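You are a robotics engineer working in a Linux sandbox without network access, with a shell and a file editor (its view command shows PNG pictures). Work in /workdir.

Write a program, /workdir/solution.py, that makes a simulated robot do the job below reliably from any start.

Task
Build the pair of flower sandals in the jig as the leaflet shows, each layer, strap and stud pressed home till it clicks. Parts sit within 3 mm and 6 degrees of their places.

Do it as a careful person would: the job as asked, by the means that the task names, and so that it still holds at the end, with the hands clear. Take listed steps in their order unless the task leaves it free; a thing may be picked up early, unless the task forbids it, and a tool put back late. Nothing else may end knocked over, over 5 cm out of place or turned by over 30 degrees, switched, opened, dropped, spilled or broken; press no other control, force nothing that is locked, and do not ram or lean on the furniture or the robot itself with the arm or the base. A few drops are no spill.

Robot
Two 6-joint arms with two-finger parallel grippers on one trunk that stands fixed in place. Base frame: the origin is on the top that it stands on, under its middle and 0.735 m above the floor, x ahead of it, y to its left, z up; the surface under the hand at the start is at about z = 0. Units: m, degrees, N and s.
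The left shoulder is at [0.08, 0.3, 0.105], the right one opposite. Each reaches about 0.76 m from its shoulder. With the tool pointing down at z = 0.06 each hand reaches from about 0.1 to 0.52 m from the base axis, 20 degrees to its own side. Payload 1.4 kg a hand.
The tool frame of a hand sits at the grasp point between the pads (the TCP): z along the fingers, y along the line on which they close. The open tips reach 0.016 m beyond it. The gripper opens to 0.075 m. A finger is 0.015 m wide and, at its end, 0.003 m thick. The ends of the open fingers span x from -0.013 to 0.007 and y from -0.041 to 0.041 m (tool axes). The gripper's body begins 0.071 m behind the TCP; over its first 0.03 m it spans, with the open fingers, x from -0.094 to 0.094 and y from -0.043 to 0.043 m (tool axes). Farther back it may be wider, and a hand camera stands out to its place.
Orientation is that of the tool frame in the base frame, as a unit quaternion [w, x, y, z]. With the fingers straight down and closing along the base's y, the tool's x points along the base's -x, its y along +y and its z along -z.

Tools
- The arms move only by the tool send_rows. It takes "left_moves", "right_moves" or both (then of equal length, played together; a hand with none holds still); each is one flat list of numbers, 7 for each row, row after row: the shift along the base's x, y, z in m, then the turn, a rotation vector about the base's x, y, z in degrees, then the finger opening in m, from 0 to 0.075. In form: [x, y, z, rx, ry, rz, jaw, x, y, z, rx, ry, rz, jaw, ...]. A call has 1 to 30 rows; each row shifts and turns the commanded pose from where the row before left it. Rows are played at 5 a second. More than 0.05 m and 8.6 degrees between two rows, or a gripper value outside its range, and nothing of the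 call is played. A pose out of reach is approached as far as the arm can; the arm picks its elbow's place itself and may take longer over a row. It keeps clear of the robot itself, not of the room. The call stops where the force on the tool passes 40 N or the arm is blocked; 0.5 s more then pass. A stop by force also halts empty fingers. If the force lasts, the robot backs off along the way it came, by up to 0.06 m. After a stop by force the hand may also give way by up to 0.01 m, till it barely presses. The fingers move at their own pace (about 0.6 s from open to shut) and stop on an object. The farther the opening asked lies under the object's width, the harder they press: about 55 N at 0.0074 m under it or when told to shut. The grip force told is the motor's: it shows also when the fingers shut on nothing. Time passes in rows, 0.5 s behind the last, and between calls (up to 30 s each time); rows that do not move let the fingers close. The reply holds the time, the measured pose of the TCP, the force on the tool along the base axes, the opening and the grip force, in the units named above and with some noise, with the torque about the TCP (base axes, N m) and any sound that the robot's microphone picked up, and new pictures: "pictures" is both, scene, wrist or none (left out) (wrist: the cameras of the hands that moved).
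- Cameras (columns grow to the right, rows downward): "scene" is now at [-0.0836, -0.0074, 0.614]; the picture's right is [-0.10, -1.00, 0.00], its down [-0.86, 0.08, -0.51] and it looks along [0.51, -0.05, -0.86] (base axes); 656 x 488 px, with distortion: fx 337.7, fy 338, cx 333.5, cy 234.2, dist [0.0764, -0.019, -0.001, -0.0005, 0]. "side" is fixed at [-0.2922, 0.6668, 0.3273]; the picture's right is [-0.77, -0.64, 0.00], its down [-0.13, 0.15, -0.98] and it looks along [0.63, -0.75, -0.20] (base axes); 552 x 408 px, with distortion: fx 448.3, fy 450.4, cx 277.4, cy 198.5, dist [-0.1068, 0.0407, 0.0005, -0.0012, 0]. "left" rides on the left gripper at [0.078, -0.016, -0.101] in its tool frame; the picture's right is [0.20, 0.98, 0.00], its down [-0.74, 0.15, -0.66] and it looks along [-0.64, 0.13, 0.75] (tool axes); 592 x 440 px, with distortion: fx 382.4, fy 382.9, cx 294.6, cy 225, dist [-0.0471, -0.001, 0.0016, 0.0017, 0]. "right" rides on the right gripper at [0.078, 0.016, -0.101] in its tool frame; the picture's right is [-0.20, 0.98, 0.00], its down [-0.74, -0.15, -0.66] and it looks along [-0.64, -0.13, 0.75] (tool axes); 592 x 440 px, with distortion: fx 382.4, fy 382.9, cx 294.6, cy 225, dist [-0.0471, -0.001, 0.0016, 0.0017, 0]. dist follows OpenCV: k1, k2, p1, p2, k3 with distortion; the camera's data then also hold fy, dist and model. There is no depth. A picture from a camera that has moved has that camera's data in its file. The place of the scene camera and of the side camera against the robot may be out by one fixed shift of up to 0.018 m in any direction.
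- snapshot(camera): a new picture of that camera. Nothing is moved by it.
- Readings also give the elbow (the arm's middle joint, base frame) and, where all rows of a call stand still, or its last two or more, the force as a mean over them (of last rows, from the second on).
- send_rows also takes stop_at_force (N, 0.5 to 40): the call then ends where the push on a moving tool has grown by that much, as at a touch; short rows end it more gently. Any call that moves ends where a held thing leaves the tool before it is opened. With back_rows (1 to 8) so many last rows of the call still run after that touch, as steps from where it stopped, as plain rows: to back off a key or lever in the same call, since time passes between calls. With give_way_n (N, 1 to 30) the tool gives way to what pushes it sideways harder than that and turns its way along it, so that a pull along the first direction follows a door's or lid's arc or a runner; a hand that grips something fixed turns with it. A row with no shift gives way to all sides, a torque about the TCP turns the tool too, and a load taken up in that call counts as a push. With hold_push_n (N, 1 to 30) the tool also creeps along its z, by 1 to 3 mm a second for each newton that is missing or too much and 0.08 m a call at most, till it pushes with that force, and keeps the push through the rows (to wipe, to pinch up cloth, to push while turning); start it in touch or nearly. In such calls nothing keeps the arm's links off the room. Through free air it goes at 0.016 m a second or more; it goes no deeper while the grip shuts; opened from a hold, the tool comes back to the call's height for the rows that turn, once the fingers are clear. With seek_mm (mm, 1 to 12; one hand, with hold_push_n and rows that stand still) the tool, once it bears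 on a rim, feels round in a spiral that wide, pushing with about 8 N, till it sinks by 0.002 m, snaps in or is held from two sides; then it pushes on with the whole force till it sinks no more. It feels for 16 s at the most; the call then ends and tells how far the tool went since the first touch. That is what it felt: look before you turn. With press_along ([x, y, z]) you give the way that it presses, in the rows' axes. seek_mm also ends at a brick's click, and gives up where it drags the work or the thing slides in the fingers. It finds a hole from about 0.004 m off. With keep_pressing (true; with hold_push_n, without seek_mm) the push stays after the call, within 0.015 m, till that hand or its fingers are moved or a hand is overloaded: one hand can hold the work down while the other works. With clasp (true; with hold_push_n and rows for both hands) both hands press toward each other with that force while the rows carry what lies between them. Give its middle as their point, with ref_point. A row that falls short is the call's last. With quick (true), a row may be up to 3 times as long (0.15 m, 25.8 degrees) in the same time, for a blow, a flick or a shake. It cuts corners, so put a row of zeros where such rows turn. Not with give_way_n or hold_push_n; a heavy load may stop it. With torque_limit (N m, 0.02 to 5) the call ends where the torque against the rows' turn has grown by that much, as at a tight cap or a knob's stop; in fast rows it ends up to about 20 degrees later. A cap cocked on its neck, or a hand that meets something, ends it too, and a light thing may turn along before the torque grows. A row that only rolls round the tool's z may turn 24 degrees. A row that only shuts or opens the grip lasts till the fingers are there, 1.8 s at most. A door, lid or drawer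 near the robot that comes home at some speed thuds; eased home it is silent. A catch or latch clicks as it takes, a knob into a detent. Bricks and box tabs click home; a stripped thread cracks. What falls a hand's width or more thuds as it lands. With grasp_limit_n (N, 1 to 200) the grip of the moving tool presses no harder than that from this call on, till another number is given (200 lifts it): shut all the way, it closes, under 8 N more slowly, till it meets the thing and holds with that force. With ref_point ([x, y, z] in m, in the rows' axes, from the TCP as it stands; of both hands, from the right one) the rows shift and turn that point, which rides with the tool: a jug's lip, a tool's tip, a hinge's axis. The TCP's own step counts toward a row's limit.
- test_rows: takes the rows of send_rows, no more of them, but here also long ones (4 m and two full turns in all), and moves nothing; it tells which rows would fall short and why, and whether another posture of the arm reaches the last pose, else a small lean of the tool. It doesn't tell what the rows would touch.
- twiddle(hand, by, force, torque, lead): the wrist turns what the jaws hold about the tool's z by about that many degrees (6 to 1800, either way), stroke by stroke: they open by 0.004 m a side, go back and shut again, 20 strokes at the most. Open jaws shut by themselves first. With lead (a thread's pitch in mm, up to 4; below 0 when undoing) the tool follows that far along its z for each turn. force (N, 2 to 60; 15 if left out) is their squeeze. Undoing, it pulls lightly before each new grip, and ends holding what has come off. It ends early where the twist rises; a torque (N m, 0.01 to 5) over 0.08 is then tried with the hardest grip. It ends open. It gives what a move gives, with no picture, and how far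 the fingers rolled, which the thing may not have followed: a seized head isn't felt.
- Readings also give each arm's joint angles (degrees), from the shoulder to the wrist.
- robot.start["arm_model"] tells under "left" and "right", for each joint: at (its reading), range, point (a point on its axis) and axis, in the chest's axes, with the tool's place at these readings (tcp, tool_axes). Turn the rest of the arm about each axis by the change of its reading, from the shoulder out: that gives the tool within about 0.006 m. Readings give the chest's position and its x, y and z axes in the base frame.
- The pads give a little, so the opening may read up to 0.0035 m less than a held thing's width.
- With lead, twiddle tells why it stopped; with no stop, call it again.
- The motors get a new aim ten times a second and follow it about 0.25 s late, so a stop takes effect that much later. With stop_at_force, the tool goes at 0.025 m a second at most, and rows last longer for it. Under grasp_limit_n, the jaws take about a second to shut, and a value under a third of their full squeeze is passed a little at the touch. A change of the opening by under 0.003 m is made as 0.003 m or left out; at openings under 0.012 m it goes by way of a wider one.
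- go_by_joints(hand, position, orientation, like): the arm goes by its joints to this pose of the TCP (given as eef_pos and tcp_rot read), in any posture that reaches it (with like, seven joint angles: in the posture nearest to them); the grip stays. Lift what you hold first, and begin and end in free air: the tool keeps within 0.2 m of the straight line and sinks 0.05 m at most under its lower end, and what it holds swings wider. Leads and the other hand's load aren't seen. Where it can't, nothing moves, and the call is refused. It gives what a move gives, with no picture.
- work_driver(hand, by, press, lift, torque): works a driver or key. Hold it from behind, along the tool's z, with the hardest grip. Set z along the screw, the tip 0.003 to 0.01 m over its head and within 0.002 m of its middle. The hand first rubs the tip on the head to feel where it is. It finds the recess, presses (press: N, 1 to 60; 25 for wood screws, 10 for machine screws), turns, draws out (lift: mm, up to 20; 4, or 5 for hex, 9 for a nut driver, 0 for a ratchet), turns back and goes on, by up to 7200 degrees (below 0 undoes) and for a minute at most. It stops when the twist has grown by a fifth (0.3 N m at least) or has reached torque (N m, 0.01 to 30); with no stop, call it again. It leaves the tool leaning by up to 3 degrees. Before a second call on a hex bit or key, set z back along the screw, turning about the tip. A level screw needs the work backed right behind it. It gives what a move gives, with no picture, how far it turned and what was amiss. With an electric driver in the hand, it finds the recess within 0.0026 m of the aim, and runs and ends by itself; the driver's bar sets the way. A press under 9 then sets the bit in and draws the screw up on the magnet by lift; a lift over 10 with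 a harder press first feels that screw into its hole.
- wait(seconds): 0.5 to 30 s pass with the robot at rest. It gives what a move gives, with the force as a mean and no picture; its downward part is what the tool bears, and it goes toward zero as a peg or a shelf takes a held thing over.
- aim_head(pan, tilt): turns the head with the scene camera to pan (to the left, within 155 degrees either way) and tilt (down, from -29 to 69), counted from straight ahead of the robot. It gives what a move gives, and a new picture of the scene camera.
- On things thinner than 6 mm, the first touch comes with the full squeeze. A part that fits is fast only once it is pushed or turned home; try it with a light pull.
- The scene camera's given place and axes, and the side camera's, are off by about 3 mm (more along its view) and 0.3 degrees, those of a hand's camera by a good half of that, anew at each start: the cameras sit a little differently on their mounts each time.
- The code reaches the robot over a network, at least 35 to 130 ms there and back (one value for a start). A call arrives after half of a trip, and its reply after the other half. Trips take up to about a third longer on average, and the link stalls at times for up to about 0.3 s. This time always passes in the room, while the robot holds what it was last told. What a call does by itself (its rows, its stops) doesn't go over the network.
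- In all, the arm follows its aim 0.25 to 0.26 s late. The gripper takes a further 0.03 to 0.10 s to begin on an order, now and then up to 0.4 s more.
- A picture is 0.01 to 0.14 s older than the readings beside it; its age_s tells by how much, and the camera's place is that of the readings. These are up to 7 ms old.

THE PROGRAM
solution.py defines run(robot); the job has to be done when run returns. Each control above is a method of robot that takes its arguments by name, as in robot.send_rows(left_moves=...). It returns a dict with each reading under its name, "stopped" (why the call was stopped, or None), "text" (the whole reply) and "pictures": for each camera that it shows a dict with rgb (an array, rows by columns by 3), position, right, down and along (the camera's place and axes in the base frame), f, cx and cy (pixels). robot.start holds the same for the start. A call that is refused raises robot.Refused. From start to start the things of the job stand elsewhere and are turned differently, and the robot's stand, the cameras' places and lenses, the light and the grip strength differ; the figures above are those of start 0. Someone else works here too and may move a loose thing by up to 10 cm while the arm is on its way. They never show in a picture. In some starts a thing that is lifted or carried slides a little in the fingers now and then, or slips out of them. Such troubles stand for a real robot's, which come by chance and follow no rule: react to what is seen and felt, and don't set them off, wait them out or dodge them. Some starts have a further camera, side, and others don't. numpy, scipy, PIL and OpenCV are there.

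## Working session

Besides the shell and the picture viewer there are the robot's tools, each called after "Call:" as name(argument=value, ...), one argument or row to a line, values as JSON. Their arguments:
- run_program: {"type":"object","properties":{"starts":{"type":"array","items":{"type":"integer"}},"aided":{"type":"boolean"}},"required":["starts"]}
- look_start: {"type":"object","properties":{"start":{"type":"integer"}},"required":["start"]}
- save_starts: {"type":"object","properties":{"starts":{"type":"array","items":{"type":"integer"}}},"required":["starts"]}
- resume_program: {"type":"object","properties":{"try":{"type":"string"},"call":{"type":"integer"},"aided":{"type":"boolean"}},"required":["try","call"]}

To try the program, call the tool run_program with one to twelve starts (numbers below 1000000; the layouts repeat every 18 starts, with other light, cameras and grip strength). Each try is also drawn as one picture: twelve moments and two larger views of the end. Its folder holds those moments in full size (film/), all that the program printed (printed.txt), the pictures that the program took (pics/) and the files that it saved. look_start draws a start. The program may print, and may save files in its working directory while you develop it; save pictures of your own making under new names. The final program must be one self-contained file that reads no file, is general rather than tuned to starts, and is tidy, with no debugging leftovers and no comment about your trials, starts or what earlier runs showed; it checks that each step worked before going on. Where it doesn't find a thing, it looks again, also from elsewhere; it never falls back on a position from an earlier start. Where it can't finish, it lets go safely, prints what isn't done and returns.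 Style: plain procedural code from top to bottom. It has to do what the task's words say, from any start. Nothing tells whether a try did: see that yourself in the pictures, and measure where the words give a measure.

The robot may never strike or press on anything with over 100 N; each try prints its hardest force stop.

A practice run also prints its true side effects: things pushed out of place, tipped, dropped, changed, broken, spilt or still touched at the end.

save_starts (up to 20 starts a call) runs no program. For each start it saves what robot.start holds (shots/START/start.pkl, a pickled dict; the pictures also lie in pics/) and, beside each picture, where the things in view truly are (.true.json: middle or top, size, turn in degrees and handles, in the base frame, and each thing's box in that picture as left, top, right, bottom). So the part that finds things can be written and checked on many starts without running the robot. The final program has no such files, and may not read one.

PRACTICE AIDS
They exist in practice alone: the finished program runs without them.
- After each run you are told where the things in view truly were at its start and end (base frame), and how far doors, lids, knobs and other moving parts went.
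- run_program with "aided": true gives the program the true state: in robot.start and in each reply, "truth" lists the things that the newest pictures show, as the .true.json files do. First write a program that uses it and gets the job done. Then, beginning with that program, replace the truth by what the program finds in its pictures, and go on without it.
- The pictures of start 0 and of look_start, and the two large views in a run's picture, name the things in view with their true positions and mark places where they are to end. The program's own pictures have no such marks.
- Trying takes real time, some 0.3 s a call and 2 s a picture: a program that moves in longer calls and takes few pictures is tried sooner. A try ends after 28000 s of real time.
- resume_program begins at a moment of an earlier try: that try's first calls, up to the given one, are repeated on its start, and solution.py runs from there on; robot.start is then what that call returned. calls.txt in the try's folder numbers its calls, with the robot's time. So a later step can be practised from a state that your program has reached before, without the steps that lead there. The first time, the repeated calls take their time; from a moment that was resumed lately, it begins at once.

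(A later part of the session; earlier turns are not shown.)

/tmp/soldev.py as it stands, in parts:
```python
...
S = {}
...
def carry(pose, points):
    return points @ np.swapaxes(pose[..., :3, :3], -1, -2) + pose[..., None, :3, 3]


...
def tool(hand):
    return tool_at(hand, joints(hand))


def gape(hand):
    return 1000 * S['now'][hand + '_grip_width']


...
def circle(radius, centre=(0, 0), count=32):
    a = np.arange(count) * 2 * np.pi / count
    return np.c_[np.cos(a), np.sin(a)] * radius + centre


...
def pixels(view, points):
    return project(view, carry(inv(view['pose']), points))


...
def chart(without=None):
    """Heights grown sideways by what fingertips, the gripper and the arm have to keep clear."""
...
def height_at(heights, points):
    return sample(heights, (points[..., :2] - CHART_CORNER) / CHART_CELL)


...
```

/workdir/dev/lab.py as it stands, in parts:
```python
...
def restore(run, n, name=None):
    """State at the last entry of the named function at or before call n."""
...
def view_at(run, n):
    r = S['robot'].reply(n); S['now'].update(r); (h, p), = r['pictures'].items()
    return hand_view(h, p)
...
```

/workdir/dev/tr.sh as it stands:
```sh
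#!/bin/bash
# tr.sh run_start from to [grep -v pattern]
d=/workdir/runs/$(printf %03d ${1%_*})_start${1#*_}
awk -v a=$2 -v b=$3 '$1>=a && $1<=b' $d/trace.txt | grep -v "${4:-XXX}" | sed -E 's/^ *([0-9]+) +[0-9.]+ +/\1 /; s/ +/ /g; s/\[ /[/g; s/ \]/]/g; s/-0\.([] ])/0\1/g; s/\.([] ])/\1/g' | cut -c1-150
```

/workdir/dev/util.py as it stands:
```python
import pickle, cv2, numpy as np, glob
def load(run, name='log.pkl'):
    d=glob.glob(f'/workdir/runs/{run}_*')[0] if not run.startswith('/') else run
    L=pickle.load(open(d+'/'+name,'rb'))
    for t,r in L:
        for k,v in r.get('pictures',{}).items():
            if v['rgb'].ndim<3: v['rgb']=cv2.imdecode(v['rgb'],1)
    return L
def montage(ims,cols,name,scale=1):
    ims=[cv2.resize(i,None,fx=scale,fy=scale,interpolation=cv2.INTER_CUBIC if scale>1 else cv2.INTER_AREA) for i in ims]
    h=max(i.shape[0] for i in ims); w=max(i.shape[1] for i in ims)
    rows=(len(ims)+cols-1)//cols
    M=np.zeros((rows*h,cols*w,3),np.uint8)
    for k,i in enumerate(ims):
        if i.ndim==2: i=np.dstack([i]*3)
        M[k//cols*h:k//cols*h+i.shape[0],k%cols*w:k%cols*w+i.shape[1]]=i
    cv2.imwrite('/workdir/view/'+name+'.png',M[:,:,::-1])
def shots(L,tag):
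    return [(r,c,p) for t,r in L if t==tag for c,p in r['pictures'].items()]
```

```bash
cd /workdir/dev; F="travel\|plan \|fingers\|deliver\|fit jig\|fit tread [2-9]\|identify\|survey\|back_off\|fit_part"; t(){ echo "-- $1"; ./tr.sh $1 $2 $3 "$F\| go " | grep -v "^[0-9]* \(left\|right\) [a-z ]*\[" | cut -c1-135; }; t 16_1 170 184; t 16_2 124 138;  t 16_3 112 124; t 16_8 86 98; t 16_2 440 470; t 16_11 410 436; echo; ./tr.sh 16_1 566 570;  ./tr.sh 16_11 574 592 "plan "
```

```text
-- 16_1
173 fit midsole 1 q=0.06 n=157 [5.8 10.8 0 0 0 3.2]
173 TROUBLE locate the right midsole is not where it was
174 search right midsole
176 pick right midsole right grip [-13.5 -3 18.5 0 0 0] seating True
180 fit midsole 1 q=0.85 n=193 [-0.1 1.3 0.7 -0.1 -0.2 0.1]
180 located [71.9 -161.6 0.7 -0.1 -0.2 -3.2] truth [376 -201 9] yaw -3.0 tilt 0 z [0.0, 0.017] | mine [381.9 -196.6 0]
182 fit midsole 1 q=0.84 n=190 [-0.4 1.1 0.1 0 -0.3 0.2]
182 located [71.5 -160.5 0.1 0 -0.3 -3] truth [376 -201 9] yaw -3.0 tilt 0 z [0.0, 0.017] | mine [381.5 -195.5 0]
-- 16_2
124 fit tread 1 q=0.73 n=165 [-2.1 -0.3 1.2 0.1 0.2 -0.5]
124 inspect True clicked False truth [304 -294 21] yaw 0.0 tilt 0 z [0.014, 0.028] | mine [302.9 -287.2 14]
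124 pick right tread right grip [-13.5 -3 17 0 0 0] seating True
127 fit tread 1 q=0.17 n=169 [13.5 -1.7 0.1 0 0 16.6]
127 TROUBLE locate the right tread is not where it was
128 search right tread
130 pick right tread right grip [-13.5 -3 17 0 0 0] seating True
134 fit tread 1 q=0.79 n=162 [-1.1 -1.4 0 -0.2 -0.1 -0.8]
134 located [-178.4 -209.5 0 -0.2 -0.2 -22] truth [129 -548 7] yaw -22.0 tilt 0 z [0.0, 0.014] | mine [126.6 -542 0]
136 fit tread 1 q=0.78 n=169 [-0.1 0 -0.3 -0.2 -0.2 -0.1]
136 located [-178.5 -209.4 -0.3 -0.2 -0.2 -22.1] truth [129 -548 7] yaw -22.0 tilt 0 z [0.0, 0.014] | mine [126.5 -541.9 0]
-- 16_3
114 fit tread 1 q=0.20 n=134 [-1.6 9.2 0.1 0 0 18.7]
114 TROUBLE locate the right tread is not where it was
116 search right tread
118 right toe strap LOST
118 right instep strap LOST
118 pick right tread right grip [-13.5 -3 17 0 0 0] seating True
122 fit tread 1 q=0.78 n=161 [-1.6 -2.4 1 0 -0.1 -0.3]
122 located [-49.9 -222.4 1 0 -0.1 7] truth [207 -410 7] yaw 7.0 tilt 0 z [0.0, 0.014] | mine [217.6 -422.4 0]
124 fit tread 1 q=0.79 n=152 [-0.2 -0.2 0.3 -0.2 -0.1 0]
124 located [-50.1 -222.6 0.3 -0.2 -0.1 6.9] truth [207 -410 7] yaw 7.0 tilt 0 z [0.0, 0.014] | mine [217.4 -422.6 0]
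-- 16_8
88 fit tread 1 q=0.11 n=189 [2.9 5 -0.3 0 0.1 2.6]
88 TROUBLE locate the left tread is not where it was
89 search left tread
91 pick left tread left grip [-13.5 3 17 0 0 0] seating True
96 fit tread 1 q=0.70 n=163 [-1.9 0.8 -0.1 -0.3 -0.1 -0.2]
96 located [-92.3 169.4 -0.1 -0.3 0 43] truth [213 130 7] yaw 43.0 tilt 0 z [0.0, 0.014] | mine [217.7 136.9 0]
98 fit tread 1 q=0.69 n=160 [-0.3 0.1 0.1 0 -0.2 -0.1]
98 located [-92.6 169.5 0.1 -0.1 -0.2 42.9] truth [213 130 7] yaw 43.0 tilt 0 z [0.0, 0.014] | mine [217.4 137 0]
-- 16_2
441 fit toe strap 1 q=0.75 n=110 [-2.5 -1 -0.4 -0.1 0 -0.7]
441 located [24.8 140.2 11.3 -82.2 -57.1 -73.2] truth [335 -181 11] yaw -4.0 tilt 91 z [-0.007, 0.03] | mine [329.8 -192.3 11.8]
447 fit toe strap 1 q=0.84 n=76 [0 0.4 -0.9 -0.3 0.4 -0.5]
447 put_down [-75.5 199 7.6 1.3 -3.9 38.2] [-75.5 199 6 0 0 38.2]
450 fit toe strap 1 q=0.79 n=77 [0.5 -0.1 -1 -0.7 1.4 -1.5]
455 pick right toe strap right grip [1.5 0 18 0 0 0] seating True
459 fit toe strap 1 q=0.13 n=116 [3 8.7 0 0.1 0 6.7]
459 TROUBLE locate the right toe strap is not where it was
460 search right toe strap
462 pick right toe strap right grip [-15.5 0 3.5 0 -90 0] seating False
466 fit toe strap 1 q=0.84 n=166 [-1.1 0.6 -0.6 0.2 0.1 0.8]
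466 located [-59.1 210.8 11.1 -14.3 90.7 25.5] truth [263 -123 11] yaw 124.0 tilt 91 z [-0.007, 0.03] | mine [245.9 -121.7 11.8]
468 fit toe strap 1 q=0.80 n=164 [0 -0.1 -0.9 0.1 -0.1 -0.5]
468 located [-59.1 210.7 10.8 -13.9 90.6 25] truth [263 -123 11] yaw 124.0 tilt 91 z [-0.007, 0.03] | mine [245.9 -121.8 11.8]
-- 16_11
414 fit toe strap 1 q=0.85 n=78 [0.5 0 -0.2 -0.5 -0.3 0.1]
414 put_down [-93 224.8 7.6 1.3 -3.9 38.2] [-93 224.8 6 0 0 38.2]
417 fit toe strap 1 q=0.83 n=78 [0.8 -0.2 0.2 -0.5 1.5 -0.4]
422 pick right toe strap right grip [1.5 0 18 0 0 0] seating True
426 fit toe strap 1 q=0.25 n=119 [10 9.8 0.4 0 0 -1.2]
426 TROUBLE locate the right toe strap is not where it was
427 search right toe strap
429 pick right toe strap right grip [-15.5 0 3.5 0 -90 0] seating False
433 fit toe strap 1 q=0.51 n=166 [1.2 0.8 -0.9 0.1 -0.1 -0.3]
433 located [-86.9 235.2 10.8 -11.8 90.8 23] truth [234 -100 12] yaw 88.0 tilt 86 z [-0.008, 0.033] | mine [225.6 -104.8 11.8]
435 fit toe strap 1 q=0.55 n=165 [0 -0.5 -0.9 0.2 -0.1 0.4]
435 located [-86.9 234.7 10.9 -12.1 90.7 23.4] truth [234 -100 12] yaw 88.0 tilt 86 z [-0.008, 0.033] | mine [225.6 -105.3 11.8]

566 push 5 [-16 48.3 58.5] F [2 -1.8 7.1] w 37.6
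567 push 10 [-16.1 48.4 58.1] F [3.6 -3.4 12.6] w 37.6
568 push 16 [-16.3 48.2 57.2] F [1.1 0.7 14.4] w 37.6
569 push 22 [-17 48.5 56.3] F [3.1 -2.4 23.6] w 37.6
570 fit instep strap 1 q=0.76 n=78 [-1.5 0.3 -1 -0.8 0.3 0.4]
570 fit jig 11 q=0.39 n=573 [-0.1 -2.7 1.4 -0.2 0.3 0]
570 TROUBLE aim_at_seat the jig cannot be made out
570 back_off
574 go [1.2 2 -1.5 0.4 -0.4 0.5] z 33.5 F [2.5 -0.9 4.8]
575 fit instep strap 1 q=0.85 n=110 [0 0 -0.7 1.1 -1.2 1.2]
577 go [-2 2.7 -0.1 0.8 0.5 0.1] z 25.8 F [1.2 0.6 6]
578 fingers 52 -> 51.8 0.1
579 go [2.2 -1.1 2.1 -0.7 -0.6 -0.2] z 54.9 F [-0.5 -0.3 -0.6]
579 pick right instep strap right grip [14.7 0 11.3 81.7 0 160.4] seating False
579 fingers 52 -> 51.8 0.0
580 travel right [-72.7 37.5 83.4 71.4 -34.8 51.9] 0.0s
581 go [-0.4 -0.1 0.7 -0.3 0 0.2] z 58.1 F [0.1 -0.2 0.8]
582 fit instep strap 1 q=0.56 n=137 [-0.3 -3.4 0.5 0 0 10.9]
582 located [-3.3 -255.1 11.2 38.6 -87.2 53] truth [294 -610 15] yaw 92.0 tilt 70 z [-0.009, 0.04] | mine [309.2 -595.1 10.8]
583 !! stopped in row 4 (right hand): the arm was blocked; the commanded pose is now the measured one None 
583 TROUBLE go the right arm did not get there: stopped in row 4 (right hand): the arm was blocked; the commanded pose is now the measured one
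583 back_off
584 fingers 66 -> 65.9 0.0
586 go [1.7 -9.6 -3.2 -2.7 -0.8 -0.5] z 78.0 F [2.9 2.6 -2.1]
586 fit_part right instep strap
586 pick right instep strap right grip [15.5 0 3.5 127.3 0 127.3] seating False
587 fingers 52 -> 51.8 0.1
588 !! None None OOR
588 TROUBLE travel the right arm did not get there: out of reach
588 back_off
589 fingers 66 -> 65.9 0.1
589 fit_part right instep strap
589 pick right instep strap right grip [14.8 0 8.7 100.7 0 149.2] seating False
590 fingers 52 -> 51.8 0.1
591 travel right [-67.5 34.5 81 70.2 -22.9 50.2] 0.0s
592 go [0.4 -0.9 -0.3 0.1 -0.4 0.1] z 59.4 F [0.1 -2.6 0.5]
```

```bash
cd /workdir/dev; ./tr.sh 16_2 447 456 "plan \|fit "; ./tr.sh 16_11 414 422 "plan \|fit "; echo;  ./tr.sh 16_1 548 600 "plan \|fit \| go \|fingers\|deliver\|travel"; ./tr.sh 16_11 558 574 "plan \|fit \| go \|fingers\|deliver"; cat > q10.py <<'E'
from lab import *
restore('16_11',582,'locate'); print(len(S['stands']),[s.mean(0) for s in S['stands']])
v=view_at('16_11',575); w=view_at('16_11',582)
ims=[]
for v in (v,w):
    im=v['rgb'].astype(np.uint8).copy()
    for s in S['stands']:
        for p in pixels(v,s[::3]).astype(int): cv2.circle(im,tuple(map(int,p)),1,(0,255,0),-1)
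    ims.append(im)
montage(ims,2,'a',1.2)
E
python q10.py
```

```text
447 deliver
447 put_down [-75.5 199 7.6 1.3 -3.9 38.2] [-75.5 199 6 0 0 38.2]
448 travel left [-51.1 44.7 72.8 62.1 37.7 -89] 0.0s
449 go [-0.2 0.4 -1.6 -0.1 0.1 -0.1] z 27.7 F [0.2 -0.3 0.9]
452 go [0.9 0.8 -4.7 0.3 -0.8 -0.6] z 19.5 F [3.2 -2.2 15.9]
453 fingers 69 -> 69.2 0.0
455 go [-1.1 -0.2 -0.5 0.2 0.3 0.2] z 59.8 F [2.1 -1.7 1.5]
455 pick right toe strap right grip [1.5 0 18 0 0 0] seating True
455 fingers 69 -> 69.2 0.1
456 travel left [0 -25 62 70 0 0] 0.0s
414 deliver
414 put_down [-93 224.8 7.6 1.3 -3.9 38.2] [-93 224.8 6 0 0 38.2]
415 travel left [-49.2 39.6 82.5 61.4 38.8 -86.5] 0.0s
416 go [0.1 0.5 -2.4 -0.3 -0.2 0.1] z 27.8 F [-1 0.4 1.1]
419 go [1 0.4 -2.6 -0.1 -0.6 0] z 20.3 F [-2.4 3.3 10]
420 fingers 69 -> 69.2 0.1
422 go [-0.5 -0.3 -0.2 -0.6 0.2 -0.1] z 57.8 F [-0.8 0 -2]
422 pick right toe strap right grip [1.5 0 18 0 0 0] seating True
422 fingers 69 -> 69.2 0.0

548 aim [-0.6 -0.8 -9.2 -0.6 0.3 0] slip [1.7 0.5 0.4 -0.2 0.8 1]
553 push 5 [-18.1 47.8 62.7] F [2.2 -1.6 6.7] w 37.6
556 aim [1.1 1 -10 -0.8 -0.1 1.2] slip [1.1 0.2 1.4 0.4 0.5 0.1]
558 aim [1.3 -0.5 -8.4 -0.1 -0.7 0.7] slip [0.8 0.1 1.2 0.2 1.2 -0.3]
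561 aim [0.1 0 -9.2 0 0.6 -0.7] slip [1.2 0.2 1.3 0.2 0.6 0.3]
566 push 5 [-16 48.3 58.5] F [2 -1.8 7.1] w 37.6
567 push 10 [-16.1 48.4 58.1] F [3.6 -3.4 12.6] w 37.6
568 push 16 [-16.3 48.2 57.2] F [1.1 0.7 14.4] w 37.6
569 push 22 [-17 48.5 56.3] F [3.1 -2.4 23.6] w 37.6
570 TROUBLE aim_at_seat the jig cannot be made out
570 back_off
572 fit_part left instep strap
572 seat [0 0 0 0 0 0]
572 insert [0 0 0 0 0 0]
575 aim [-0.2 -0.4 -21.6 0.1 -0.1 -0.7] slip [1.2 0.3 1.3 0.3 0.4 0.4]
579 aim [-0.8 -0.7 -6.2 0.2 -0.6 0.1] slip [1.2 0.3 1.2 0.3 0.7 0.3]
582 aim [0.1 0 -9.4 -0.1 0.3 0] slip [1.1 0.2 1.3 0.3 0.6 0.3]
587 push 5 [-15.5 48.2 58.5] F [2.9 -2.8 8.3] w 37.4
588 push 10 [-15.7 48.1 58.2] F [1.3 -0.8 8.7] w 37.6
589 push 16 [-16.4 48.2 57.2] F [1.3 -1.3 16.6] w 37.6
590 push 22 [-16.7 47.9 56.7] F [3.3 -1.7 21.9] w 37.6
591 aim [-1.3 -0.1 -0.3 0.3 -0.3 0.3] slip [1.4 0.4 0.9 1 0.9 -0.2]
595 inspect True clicked False truth [289 8 60] yaw 0.0 tilt 0 z [0.038, 0.083] | mine [294 13 42]
595 press_with_fingertips left left instep strap
560 inspect True clicked True truth [289 -291 59] yaw -1.0 tilt 0 z [0.036, 0.082] | mine [297.2 -291.1 42]
560 fit_part right instep strap
560 pick right instep strap right grip [14.8 0 -6.8 163.1 0 76.1] seating False
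561 travel right [-55 21.6 100.6 18.1 9.5 24.6] 0.0s
563 located [31.3 -374.2 11.3 66.8 -76.5 78.4] truth [337 -727 11] yaw -172.0 tilt 91 z [-0.007, 0.028] | mine [343.8 -714.2 10.8]
565 located [30.8 -372.9 11.7 67.1 -76.4 78.5] truth [337 -727 11] yaw -172.0 tilt 91 z [-0.007, 0.028] | mine [343.3 -712.9 10.8]
572 put_down [-3 -251.7 11.6 29.7 -89.2 44.8] [-3 -251.7 10.8 29.7 -89.2 44.8]
573 travel right [-37.5 16.1 105.2 51 41.3 92.9] 0.0s
2 [array([-20.9, 267.9,  12. ]), array([ -55.8, -288.7,   12. ])]
```

View /workdir/view/a.png

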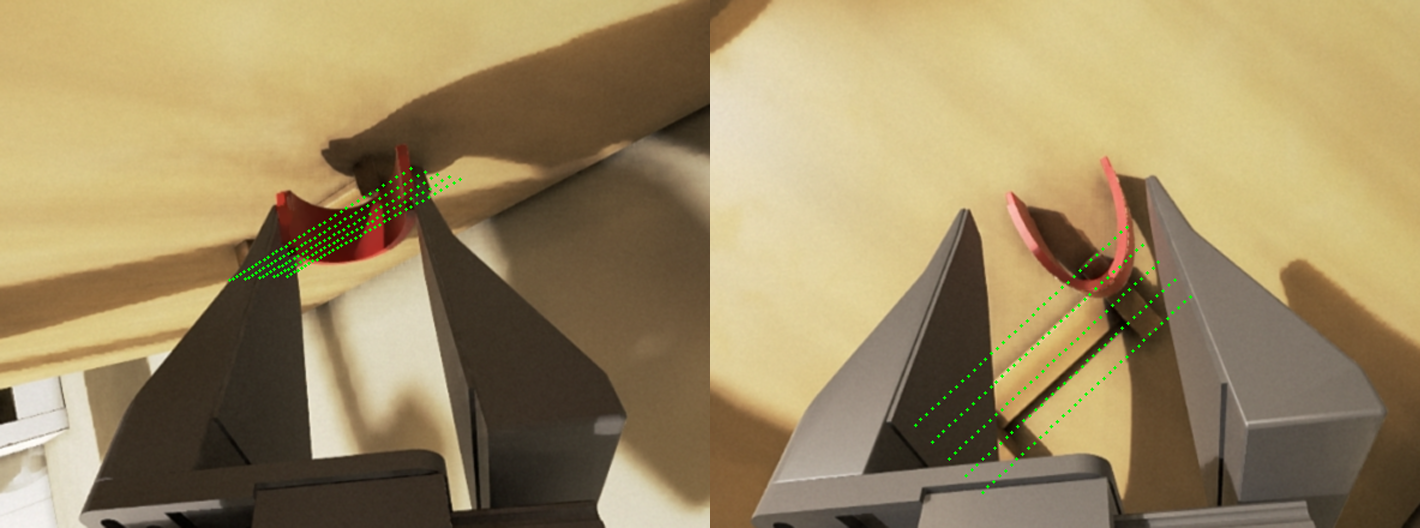

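```bash
cd /workdir/dev; ./tr.sh 16_1 595 612 "fit \|go \|plan"; ./tr.sh 15_0 615 620 "fit \|plan"; cat > q11.py <<'E'
from lab import *
restore('16_11',582,'locate'); R=S['robot'].R
for n in (582,583,584,585,586,587,588):
    r=R[n][2]; print(n,np.array(r['right_joint angles']),np.array(r['right_ft_force']),np.array(r['right_eef_pos'])*1000,r['text'][:0], np.array(R[n][1]['right_moves']).reshape(-1,7)[:,:6].sum(0)*(1000,1000,1000,1,1,1))
print(R[588][2]['text'][:400])
for run,n in (('16_2',452),('16_11',419),('15_0',618)):
    restore(run,n,'put_down'); S['now'].update(S['robot'].R[n][2]); h=S['held']['hand']; T=tool(h)
    maps=chart(S['held']['part']); o=gape(h)
    P=np.array([(x,y,z) for x,z in((-105,-66),(-98,-95),(-65,-66)) for y in np.linspace(-1,1,13)*(o/2+28)]); P=carry(T,P)
    g=P[:,2]-height_at(maps['tips'],P); print(run,np.round(g[:13]),np.round(P[:13,2]).min(),np.round(g[13:].min()), P[g.argmin()])
E
python q11.py
```

```text
595 inspect True clicked False truth [289 8 60] yaw 0.0 tilt 0 z [0.038, 0.083] | mine [294 13 42]
595 press_with_fingertips left left instep strap
597 fingers 0 -> 0.0 39.9
601 push 5 [-15.6 49.2 99.4] F [3.3 -3.3 5.4] w 0.0
602 push 12 [-16.2 48.9 98.1] F [0.4 -0.5 14.5] w 0.0
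603 !! None snap 
603 push 18 [-15.9 48.8 96.7] F [2.4 0.1 17.7] w 0.0
605 fit_part right instep strap
605 pick right instep strap right grip [14.8 0 -6.8 163.1 0 76.1] seating False
606 fingers 52 -> 52.3 0.0
607 travel left [0 -25 62 70 0 0] 0.0s
608 travel right [10.2 37.8 72.7 66.6 -39.3 -66.7] 0.1s
610 located [158.2 -95.3 10.4 -81.3 -56.3 -68.7] truth [465 -117 11] yaw -5.0 tilt 91 z [-0.007, 0.028] | mine [468.2 -130.3 10.8]
612 located [157.7 -93.3 11.2 -81.5 -56.2 -68.8] truth [465 -117 11] yaw -5.0 tilt 91 z [-0.007, 0.028] | mine [467.7 -128.3 10.8]
615 travel right [26.6 16.7 116.1 58.6 29.9 -59.8] 0.0s
616 go [1.1 0.1 -0.2 0.1 -0.2 0.1] z 28.1 F [0.3 1.5 0.7]
618 go [0.4 -0.3 -0.7 -0.1 -0.3 -0.2] z 18.6 F [0.1 -0.2 1.8]
619 fingers 69 -> 69.2 0.1
620 go [-1.8 0.6 -1.1 0.2 0 -0.1] z 51.8 F [-0.4 -0.4 -0.7]
620 pick right toe strap right grip [1.5 0 18 0 0 0] seating True
620 fingers 69 -> 69.2 0.2
582 [-72.7  37.6   0.   83.4  71.4  55.   52.1] [0.2 0.9 1.2] [ 283.9 -601.7   59.2]  [0. 0. 0. 0. 0. 0.]
583 [-71.4  43.7   0.   75.   81.1  56.7  43.9] [-0.7  1.7 -0.3] [ 282.5 -594.2   56.8]  [  6.4  -2.4 -18.2   0.1   0.1  11.1]
584 [-71.4  43.7   0.   75.1  81.2  56.6  44. ] [ 0.6 -0.7  0.6] [ 282.1 -593.7   56.8]  [0. 0. 0. 0. 0. 0.]
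585 [-72.   43.5   0.   70.9  89.   56.9  43.1] [ 1.3  3.9 -2.5] [ 276.1 -589.4   81.7]  [-5.6 -5.5 23.8  0.   0.   0. ]
586 [-72.1  43.6   0.   70.4  89.7  57.   42.6] [ 2.9  2.6 -2.1] [ 274.8 -589.5   83.8]  [ 0.4 -9.8 -1.1 -2.8 -0.8 -0.1]
587 [-72.1  43.7   0.   70.2  90.   57.2  42.6] [-1.1 14.9 -5.9] [ 274.3 -589.2   84.1]  [0. 0. 0. 0. 0. 0.]
588 [-72.1  43.    0.   71.4  89.3  57.1  42.9] [ 0.8 -2.2 -0.2] [ 274.2 -587.1   83.9]  [ 20.2  -3.8 -22.2 -36.4  16.6  -2.4]
clock: 928.9
left_eef_pos: [0.2846, 0.3006, 0.4654]
left_tcp_rot: [0.593, 0.003, 0.805, -0.001]
left_ft_force: [0.3, 0.0, 0.4]
left_moment: [0.0, 0.01, -0.02]
left_grip_width: 0.0692
left_finger_force: 0.2
left_joint angles: [-0.6, -24.3, 0.0, 60.7, 70.9, 89.2, -0.4]
left_elbow: [-0.029, 0.2991, 0.346]
right_eef_pos: [0.2742, -0.5871, 0.0839]
right_tcp_rot: [-0.121, 0.822, 0.456, 0.318]
right_ft_f
16_2 [16. 16. 16. 15. 15. 15. 15. 15. 15. 14. 14. 14. 14.] 14.0 25.0 [ -2.8 325.9  13.8]
16_11 [15. 15. 15.  3. 15. 15. 15. 15. 15. 15. 15. 15. 15.] 15.0 26.0 [ 31.1 287.9  14.9]
15_0 [13. 13. 12. 12. 12. 12. 12. 12. 11. 11. 11. 11. 11.] 11.0 34.0 [ -18.2 -134.3   10.7]
```

```bash
cd /workdir/dev; cat > q12.py <<'E'
import re,sys,glob
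# push heights relative to the aimed goal, per kind
for run in sys.argv[2:]:
    r,s=run.split('_'); cur=None
    for l in open(f'/workdir/runs/{int(r):03d}_start{s}/trace.txt'):
        w=l.replace('[',' ').replace(']',' ').split()
        if len(w)<3: continue
        if w[2]=='fit_part': cur=' '.join(w[3:])
        if not cur or sys.argv[1] not in cur: continue
        if w[2]=='insert': print('\n',run,w[0],cur[:1],end=': ')
        if w[2]=='aim': slip=w[10:13]; first=True
        if w[2]=='go': gz=float(w[10])
        if w[2]=='push':
            if first: ent={'stud':5.5,'flower':12,'cushion':6,'strap':6,'midsole':6,'footbed':7,'tread':8}[cur.split()[-1]]; goal=gz-ent+2.5; first=False; print(f'| s({",".join(slip)})',end=' ')
            print(f'{w[3]}N:{float(w[6])-goal:.1f}',end=' ')
        if 'snap' in l: print('*',end='')
        if w[2]=='inspect': print(w[3][0],end=' ')
E
A="15_0 16_1 16_2 16_3 16_4 16_8 16_11"; python q12.py stud $A; echo; python q12.py strap 16_1 16_2 16_3 16_4 16_8 16_11;  echo; python q12.py midsole 16_1 16_2 16_3 16_4 16_8 16_11
```

```text
 15_0 879 l: | s(-0.8,-1.6,-0.4) 5N:-2.1 10N:-2.9 *16N:-5.0 T 
 15_0 909 r: | s(-0.1,0.7,-2.6) 5N:-3.6 10N:-4.4 *16N:-6.0 T 
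 16_1 742 l: | s(-0.2,-0.,0.3) 5N:-0.9 10N:-1.5 *16N:-3.6 T 
 16_1 770 r: | s(-1.1,0.,-0.4) 5N:0.3 10N:-0.5 *16N:-1.9 T 
 16_2 829 l: | s(1.1,-0.,-4.5) 5N:1.2 10N:0.6 16N:-1.5 22N:-6.8 F 
 16_2 861 l: | s(-0.5,0.9,0.6) 5N:-0.5 10N:-2.0 16N:-3.2 22N:-4.2 T | s(-0.5,1.3,1.2) 5N:2.5 12N:1.8 *18N:0.0 
 16_2 899 r: | s(1.8,0.5,-2.6) 5N:-2.0 *10N:-3.7 T 
 16_3 728 l: | s(1.8,-0.3,-1.6) 5N:2.7 | s(1.7,-0.2,-1.4) 5N:2.6 8N:2.3 10N:2.2 16N:0.9 22N:-4.5 F 
 16_3 796 l: | s(1.,0.5,-1.8) 5N:3.2 | s(0.9,0.7,-2.7) 5N:2.2 10N:1.8 16N:-0.9 22N:-5.4 T | s(0.8,1.3,-2.6) 5N:-4.4 12N:-5.1 18N:-5.5 24N:-8.0 29N:-10.4 
 16_3 871 l: | s(0.1,2.,-2.5) 5N:-0.9 10N:-3.9 16N:-4.3 22N:-5.2 F 
 16_3 920 l: | s(0.1,8.8,-6.5) 5N:-4.6 10N:-5.1 16N:-5.8 22N:-7.1 T | s(0.7,8.8,-6.3) 5N:-5.3 12N:-5.7 18N:-6.4 24N:-9.5 29N:-11.7 
 16_3 981 l: | s(0.,0.7,0.6) 5N:0.4 10N:0.3 *16N:-1.3 T 
 16_3 1011 r: | s(-0.2,0.1,0.2) 5N:0.7 10N:0.3 *16N:-1.1 T 
 16_4 675 l: | s(0.1,-0.1,0.5) 5N:0.8 10N:-0.3 16N:-1.1 *22N:-3.8 T 
 16_4 706 r: | s(0.3,-0.,0.3) 5N:1.0 10N:0.5 *16N:-1.0 T 
 16_8 659 l: | s(-0.,1.,-0.7) 5N:-0.6 10N:-1.8 *16N:-3.5 T 
 16_8 707 r: | s(-1.6,1.2,-3.4) 5N:-2.4 10N:-3.2 *16N:-4.8 T 

 16_1 416 l: | s(0.4,0.2,-0.9) 5N:-0.3 10N:-0.7 *16N:-2.3 T 
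 16_1 462 r: | s(0.2,-0.2,0.5) 5N:2.7 | s(-0.,-0.1,0.7) 5N:1.8 10N:-0.7 *16N:-2.0 T 
 16_1 539 l: | s(1.7,0.5,0.4) 5N:3.3 | s(1.2,0.2,1.3) 5N:-0.4 10N:-0.8 16N:-1.7 22N:-2.6 
 16_1 572 l: | s(1.1,0.2,1.3) 5N:-0.1 10N:-0.4 16N:-1.4 22N:-1.9 T | s(1.4,0.4,0.9) 5N:3.6 12N:2.3 *18N:0.9 
 16_1 656 r: | s(0.3,-0.1,-0.8) 5N:-0.4 10N:-1.6 *16N:-3.0 T 
 16_2 402 l: | s(1.4,-0.2,-0.4) 5N:0.0 10N:-0.9 *16N:-2.1 T 
 16_2 509 r: | s(0.3,-0.1,0.) 5N:0.2 10N:-0.3 *16N:-1.3 T 
 16_2 647 l: | s(-0.1,-0.,0.7) 5N:0.5 10N:-0.3 *16N:-1.3 T 
 16_2 718 r: | s(0.5,-0.1,1.1) 5N:0.6 10N:-0.3 *16N:-1.6 T 
 16_3 350 l: | s(1.8,-0.4,-1.3) 5N:-0.4 10N:-1.5 *16N:-3.2 T 
 16_3 501 r: | s(-0.9,-0.1,1.6) 5N:0.2 10N:-0.1 *16N:-1.2 T 
 16_3 565 l: | s(0.,-0.1,0.6) 5N:2.5 10N:-1.1 *16N:-2.3 T 
 16_3 636 r: | s(-0.3,-0.1,0.8) 5N:-1.2 10N:-2.4 *16N:-3.3 T 
 16_4 341 l: | s(0.4,-0.1,1.4) 5N:-0.4 10N:-0.8 16N:-1.5 22N:-1.8 T | s(1.4,-0.1,0.6) 5N:4.0 12N:3.2 *18N:1.9 
 16_4 424 r: | s(-0.9,-0.1,-0.5) 5N:0.5 10N:0.2 *16N:-1.1 T 
 16_4 492 l: | s(-1.7,-0.,0.3) 5N:-0.2 10N:-0.4 *16N:-1.6 T 
 16_4 588 r: | s(0.5,0.1,0.3) 5N:1.0 10N:0.6 *16N:-0.5 T 
 16_8 418 l: | s(0.4,0.2,0.1) 5N:0.0 10N:-1.0 *16N:-2.3 T 
 16_8 462 r: | s(0.1,-0.1,1.) 5N:2.3 10N:-1.3 *16N:-2.4 T 
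 16_8 527 l: | s(0.3,0.2,-0.2) 5N:-0.7 10N:-1.5 *16N:-2.8 T 
 16_8 576 r: | s(1.4,-0.,0.4) 5N:-0.1 10N:-0.4 *16N:-1.9 T 
 16_11 364 l: | s(1.1,-0.1,0.3) 5N:-0.5 10N:-1.0 *16N:-2.6 T 
 16_11 479 r: | s(-0.5,-0.2,-0.1) 5N:0.1 10N:-0.4 *16N:-2.1 T 
 16_11 541 l: | s(-0.4,0.,0.6) 5N:0.3 10N:-0.2 *16N:-1.6 T 
 16_11 621 r: | s(0.5,-0.1,0.6) 5N:0.4 10N:0.0 *16N:-1.4 T 

 16_1 152 l: | s(-1.3,0.3,-1.) 5N:1.5 10N:0.4 *16N:-0.9 T 
 16_1 188 r: | s(0.6,-0.3,0.5) 5N:1.1 10N:0.3 *16N:-0.8 T 
 16_2 176 l: | s(-0.9,0.,-0.4) 5N:1.1 10N:0.6 *16N:-0.3 T 
 16_2 205 r: | s(-1.1,-0.2,-0.8) 5N:3.8 *8N:0.2 T 
 16_3 154 l: | s(-0.7,0.,0.7) 5N:1.2 10N:0.9 16N:0.3 *22N:-0.8 T 
 16_3 183 r: | s(-0.8,-1.,-0.4) 5N:4.5 8N:1.7 10N:1.2 *16N:0.7 T 
 16_4 145 l: | s(0.,0.1,0.6) 5N:1.2 10N:0.8 *16N:-0.8 T 
 16_4 173 r: | s(-0.3,-0.6,-0.2) 5N:1.9 10N:1.5 *16N:0.2 T 
 16_8 178 l: | s(-1.3,0.4,-1.) 5N:1.9 10N:1.2 *16N:-0.4 T 
 16_8 208 r: | s(0.3,-0.3,0.7) 5N:0.7 10N:0.2 *16N:-1.6 T 
 16_11 151 l: | s(-0.9,-0.,-0.2) 5N:1.9 10N:1.6 *16N:0.3 T 
 16_11 184 r: | s(-0.3,-0.6,0.6) 5N:0.6 10N:0.3 16N:-0.3 *22N:-1.7 T 
```

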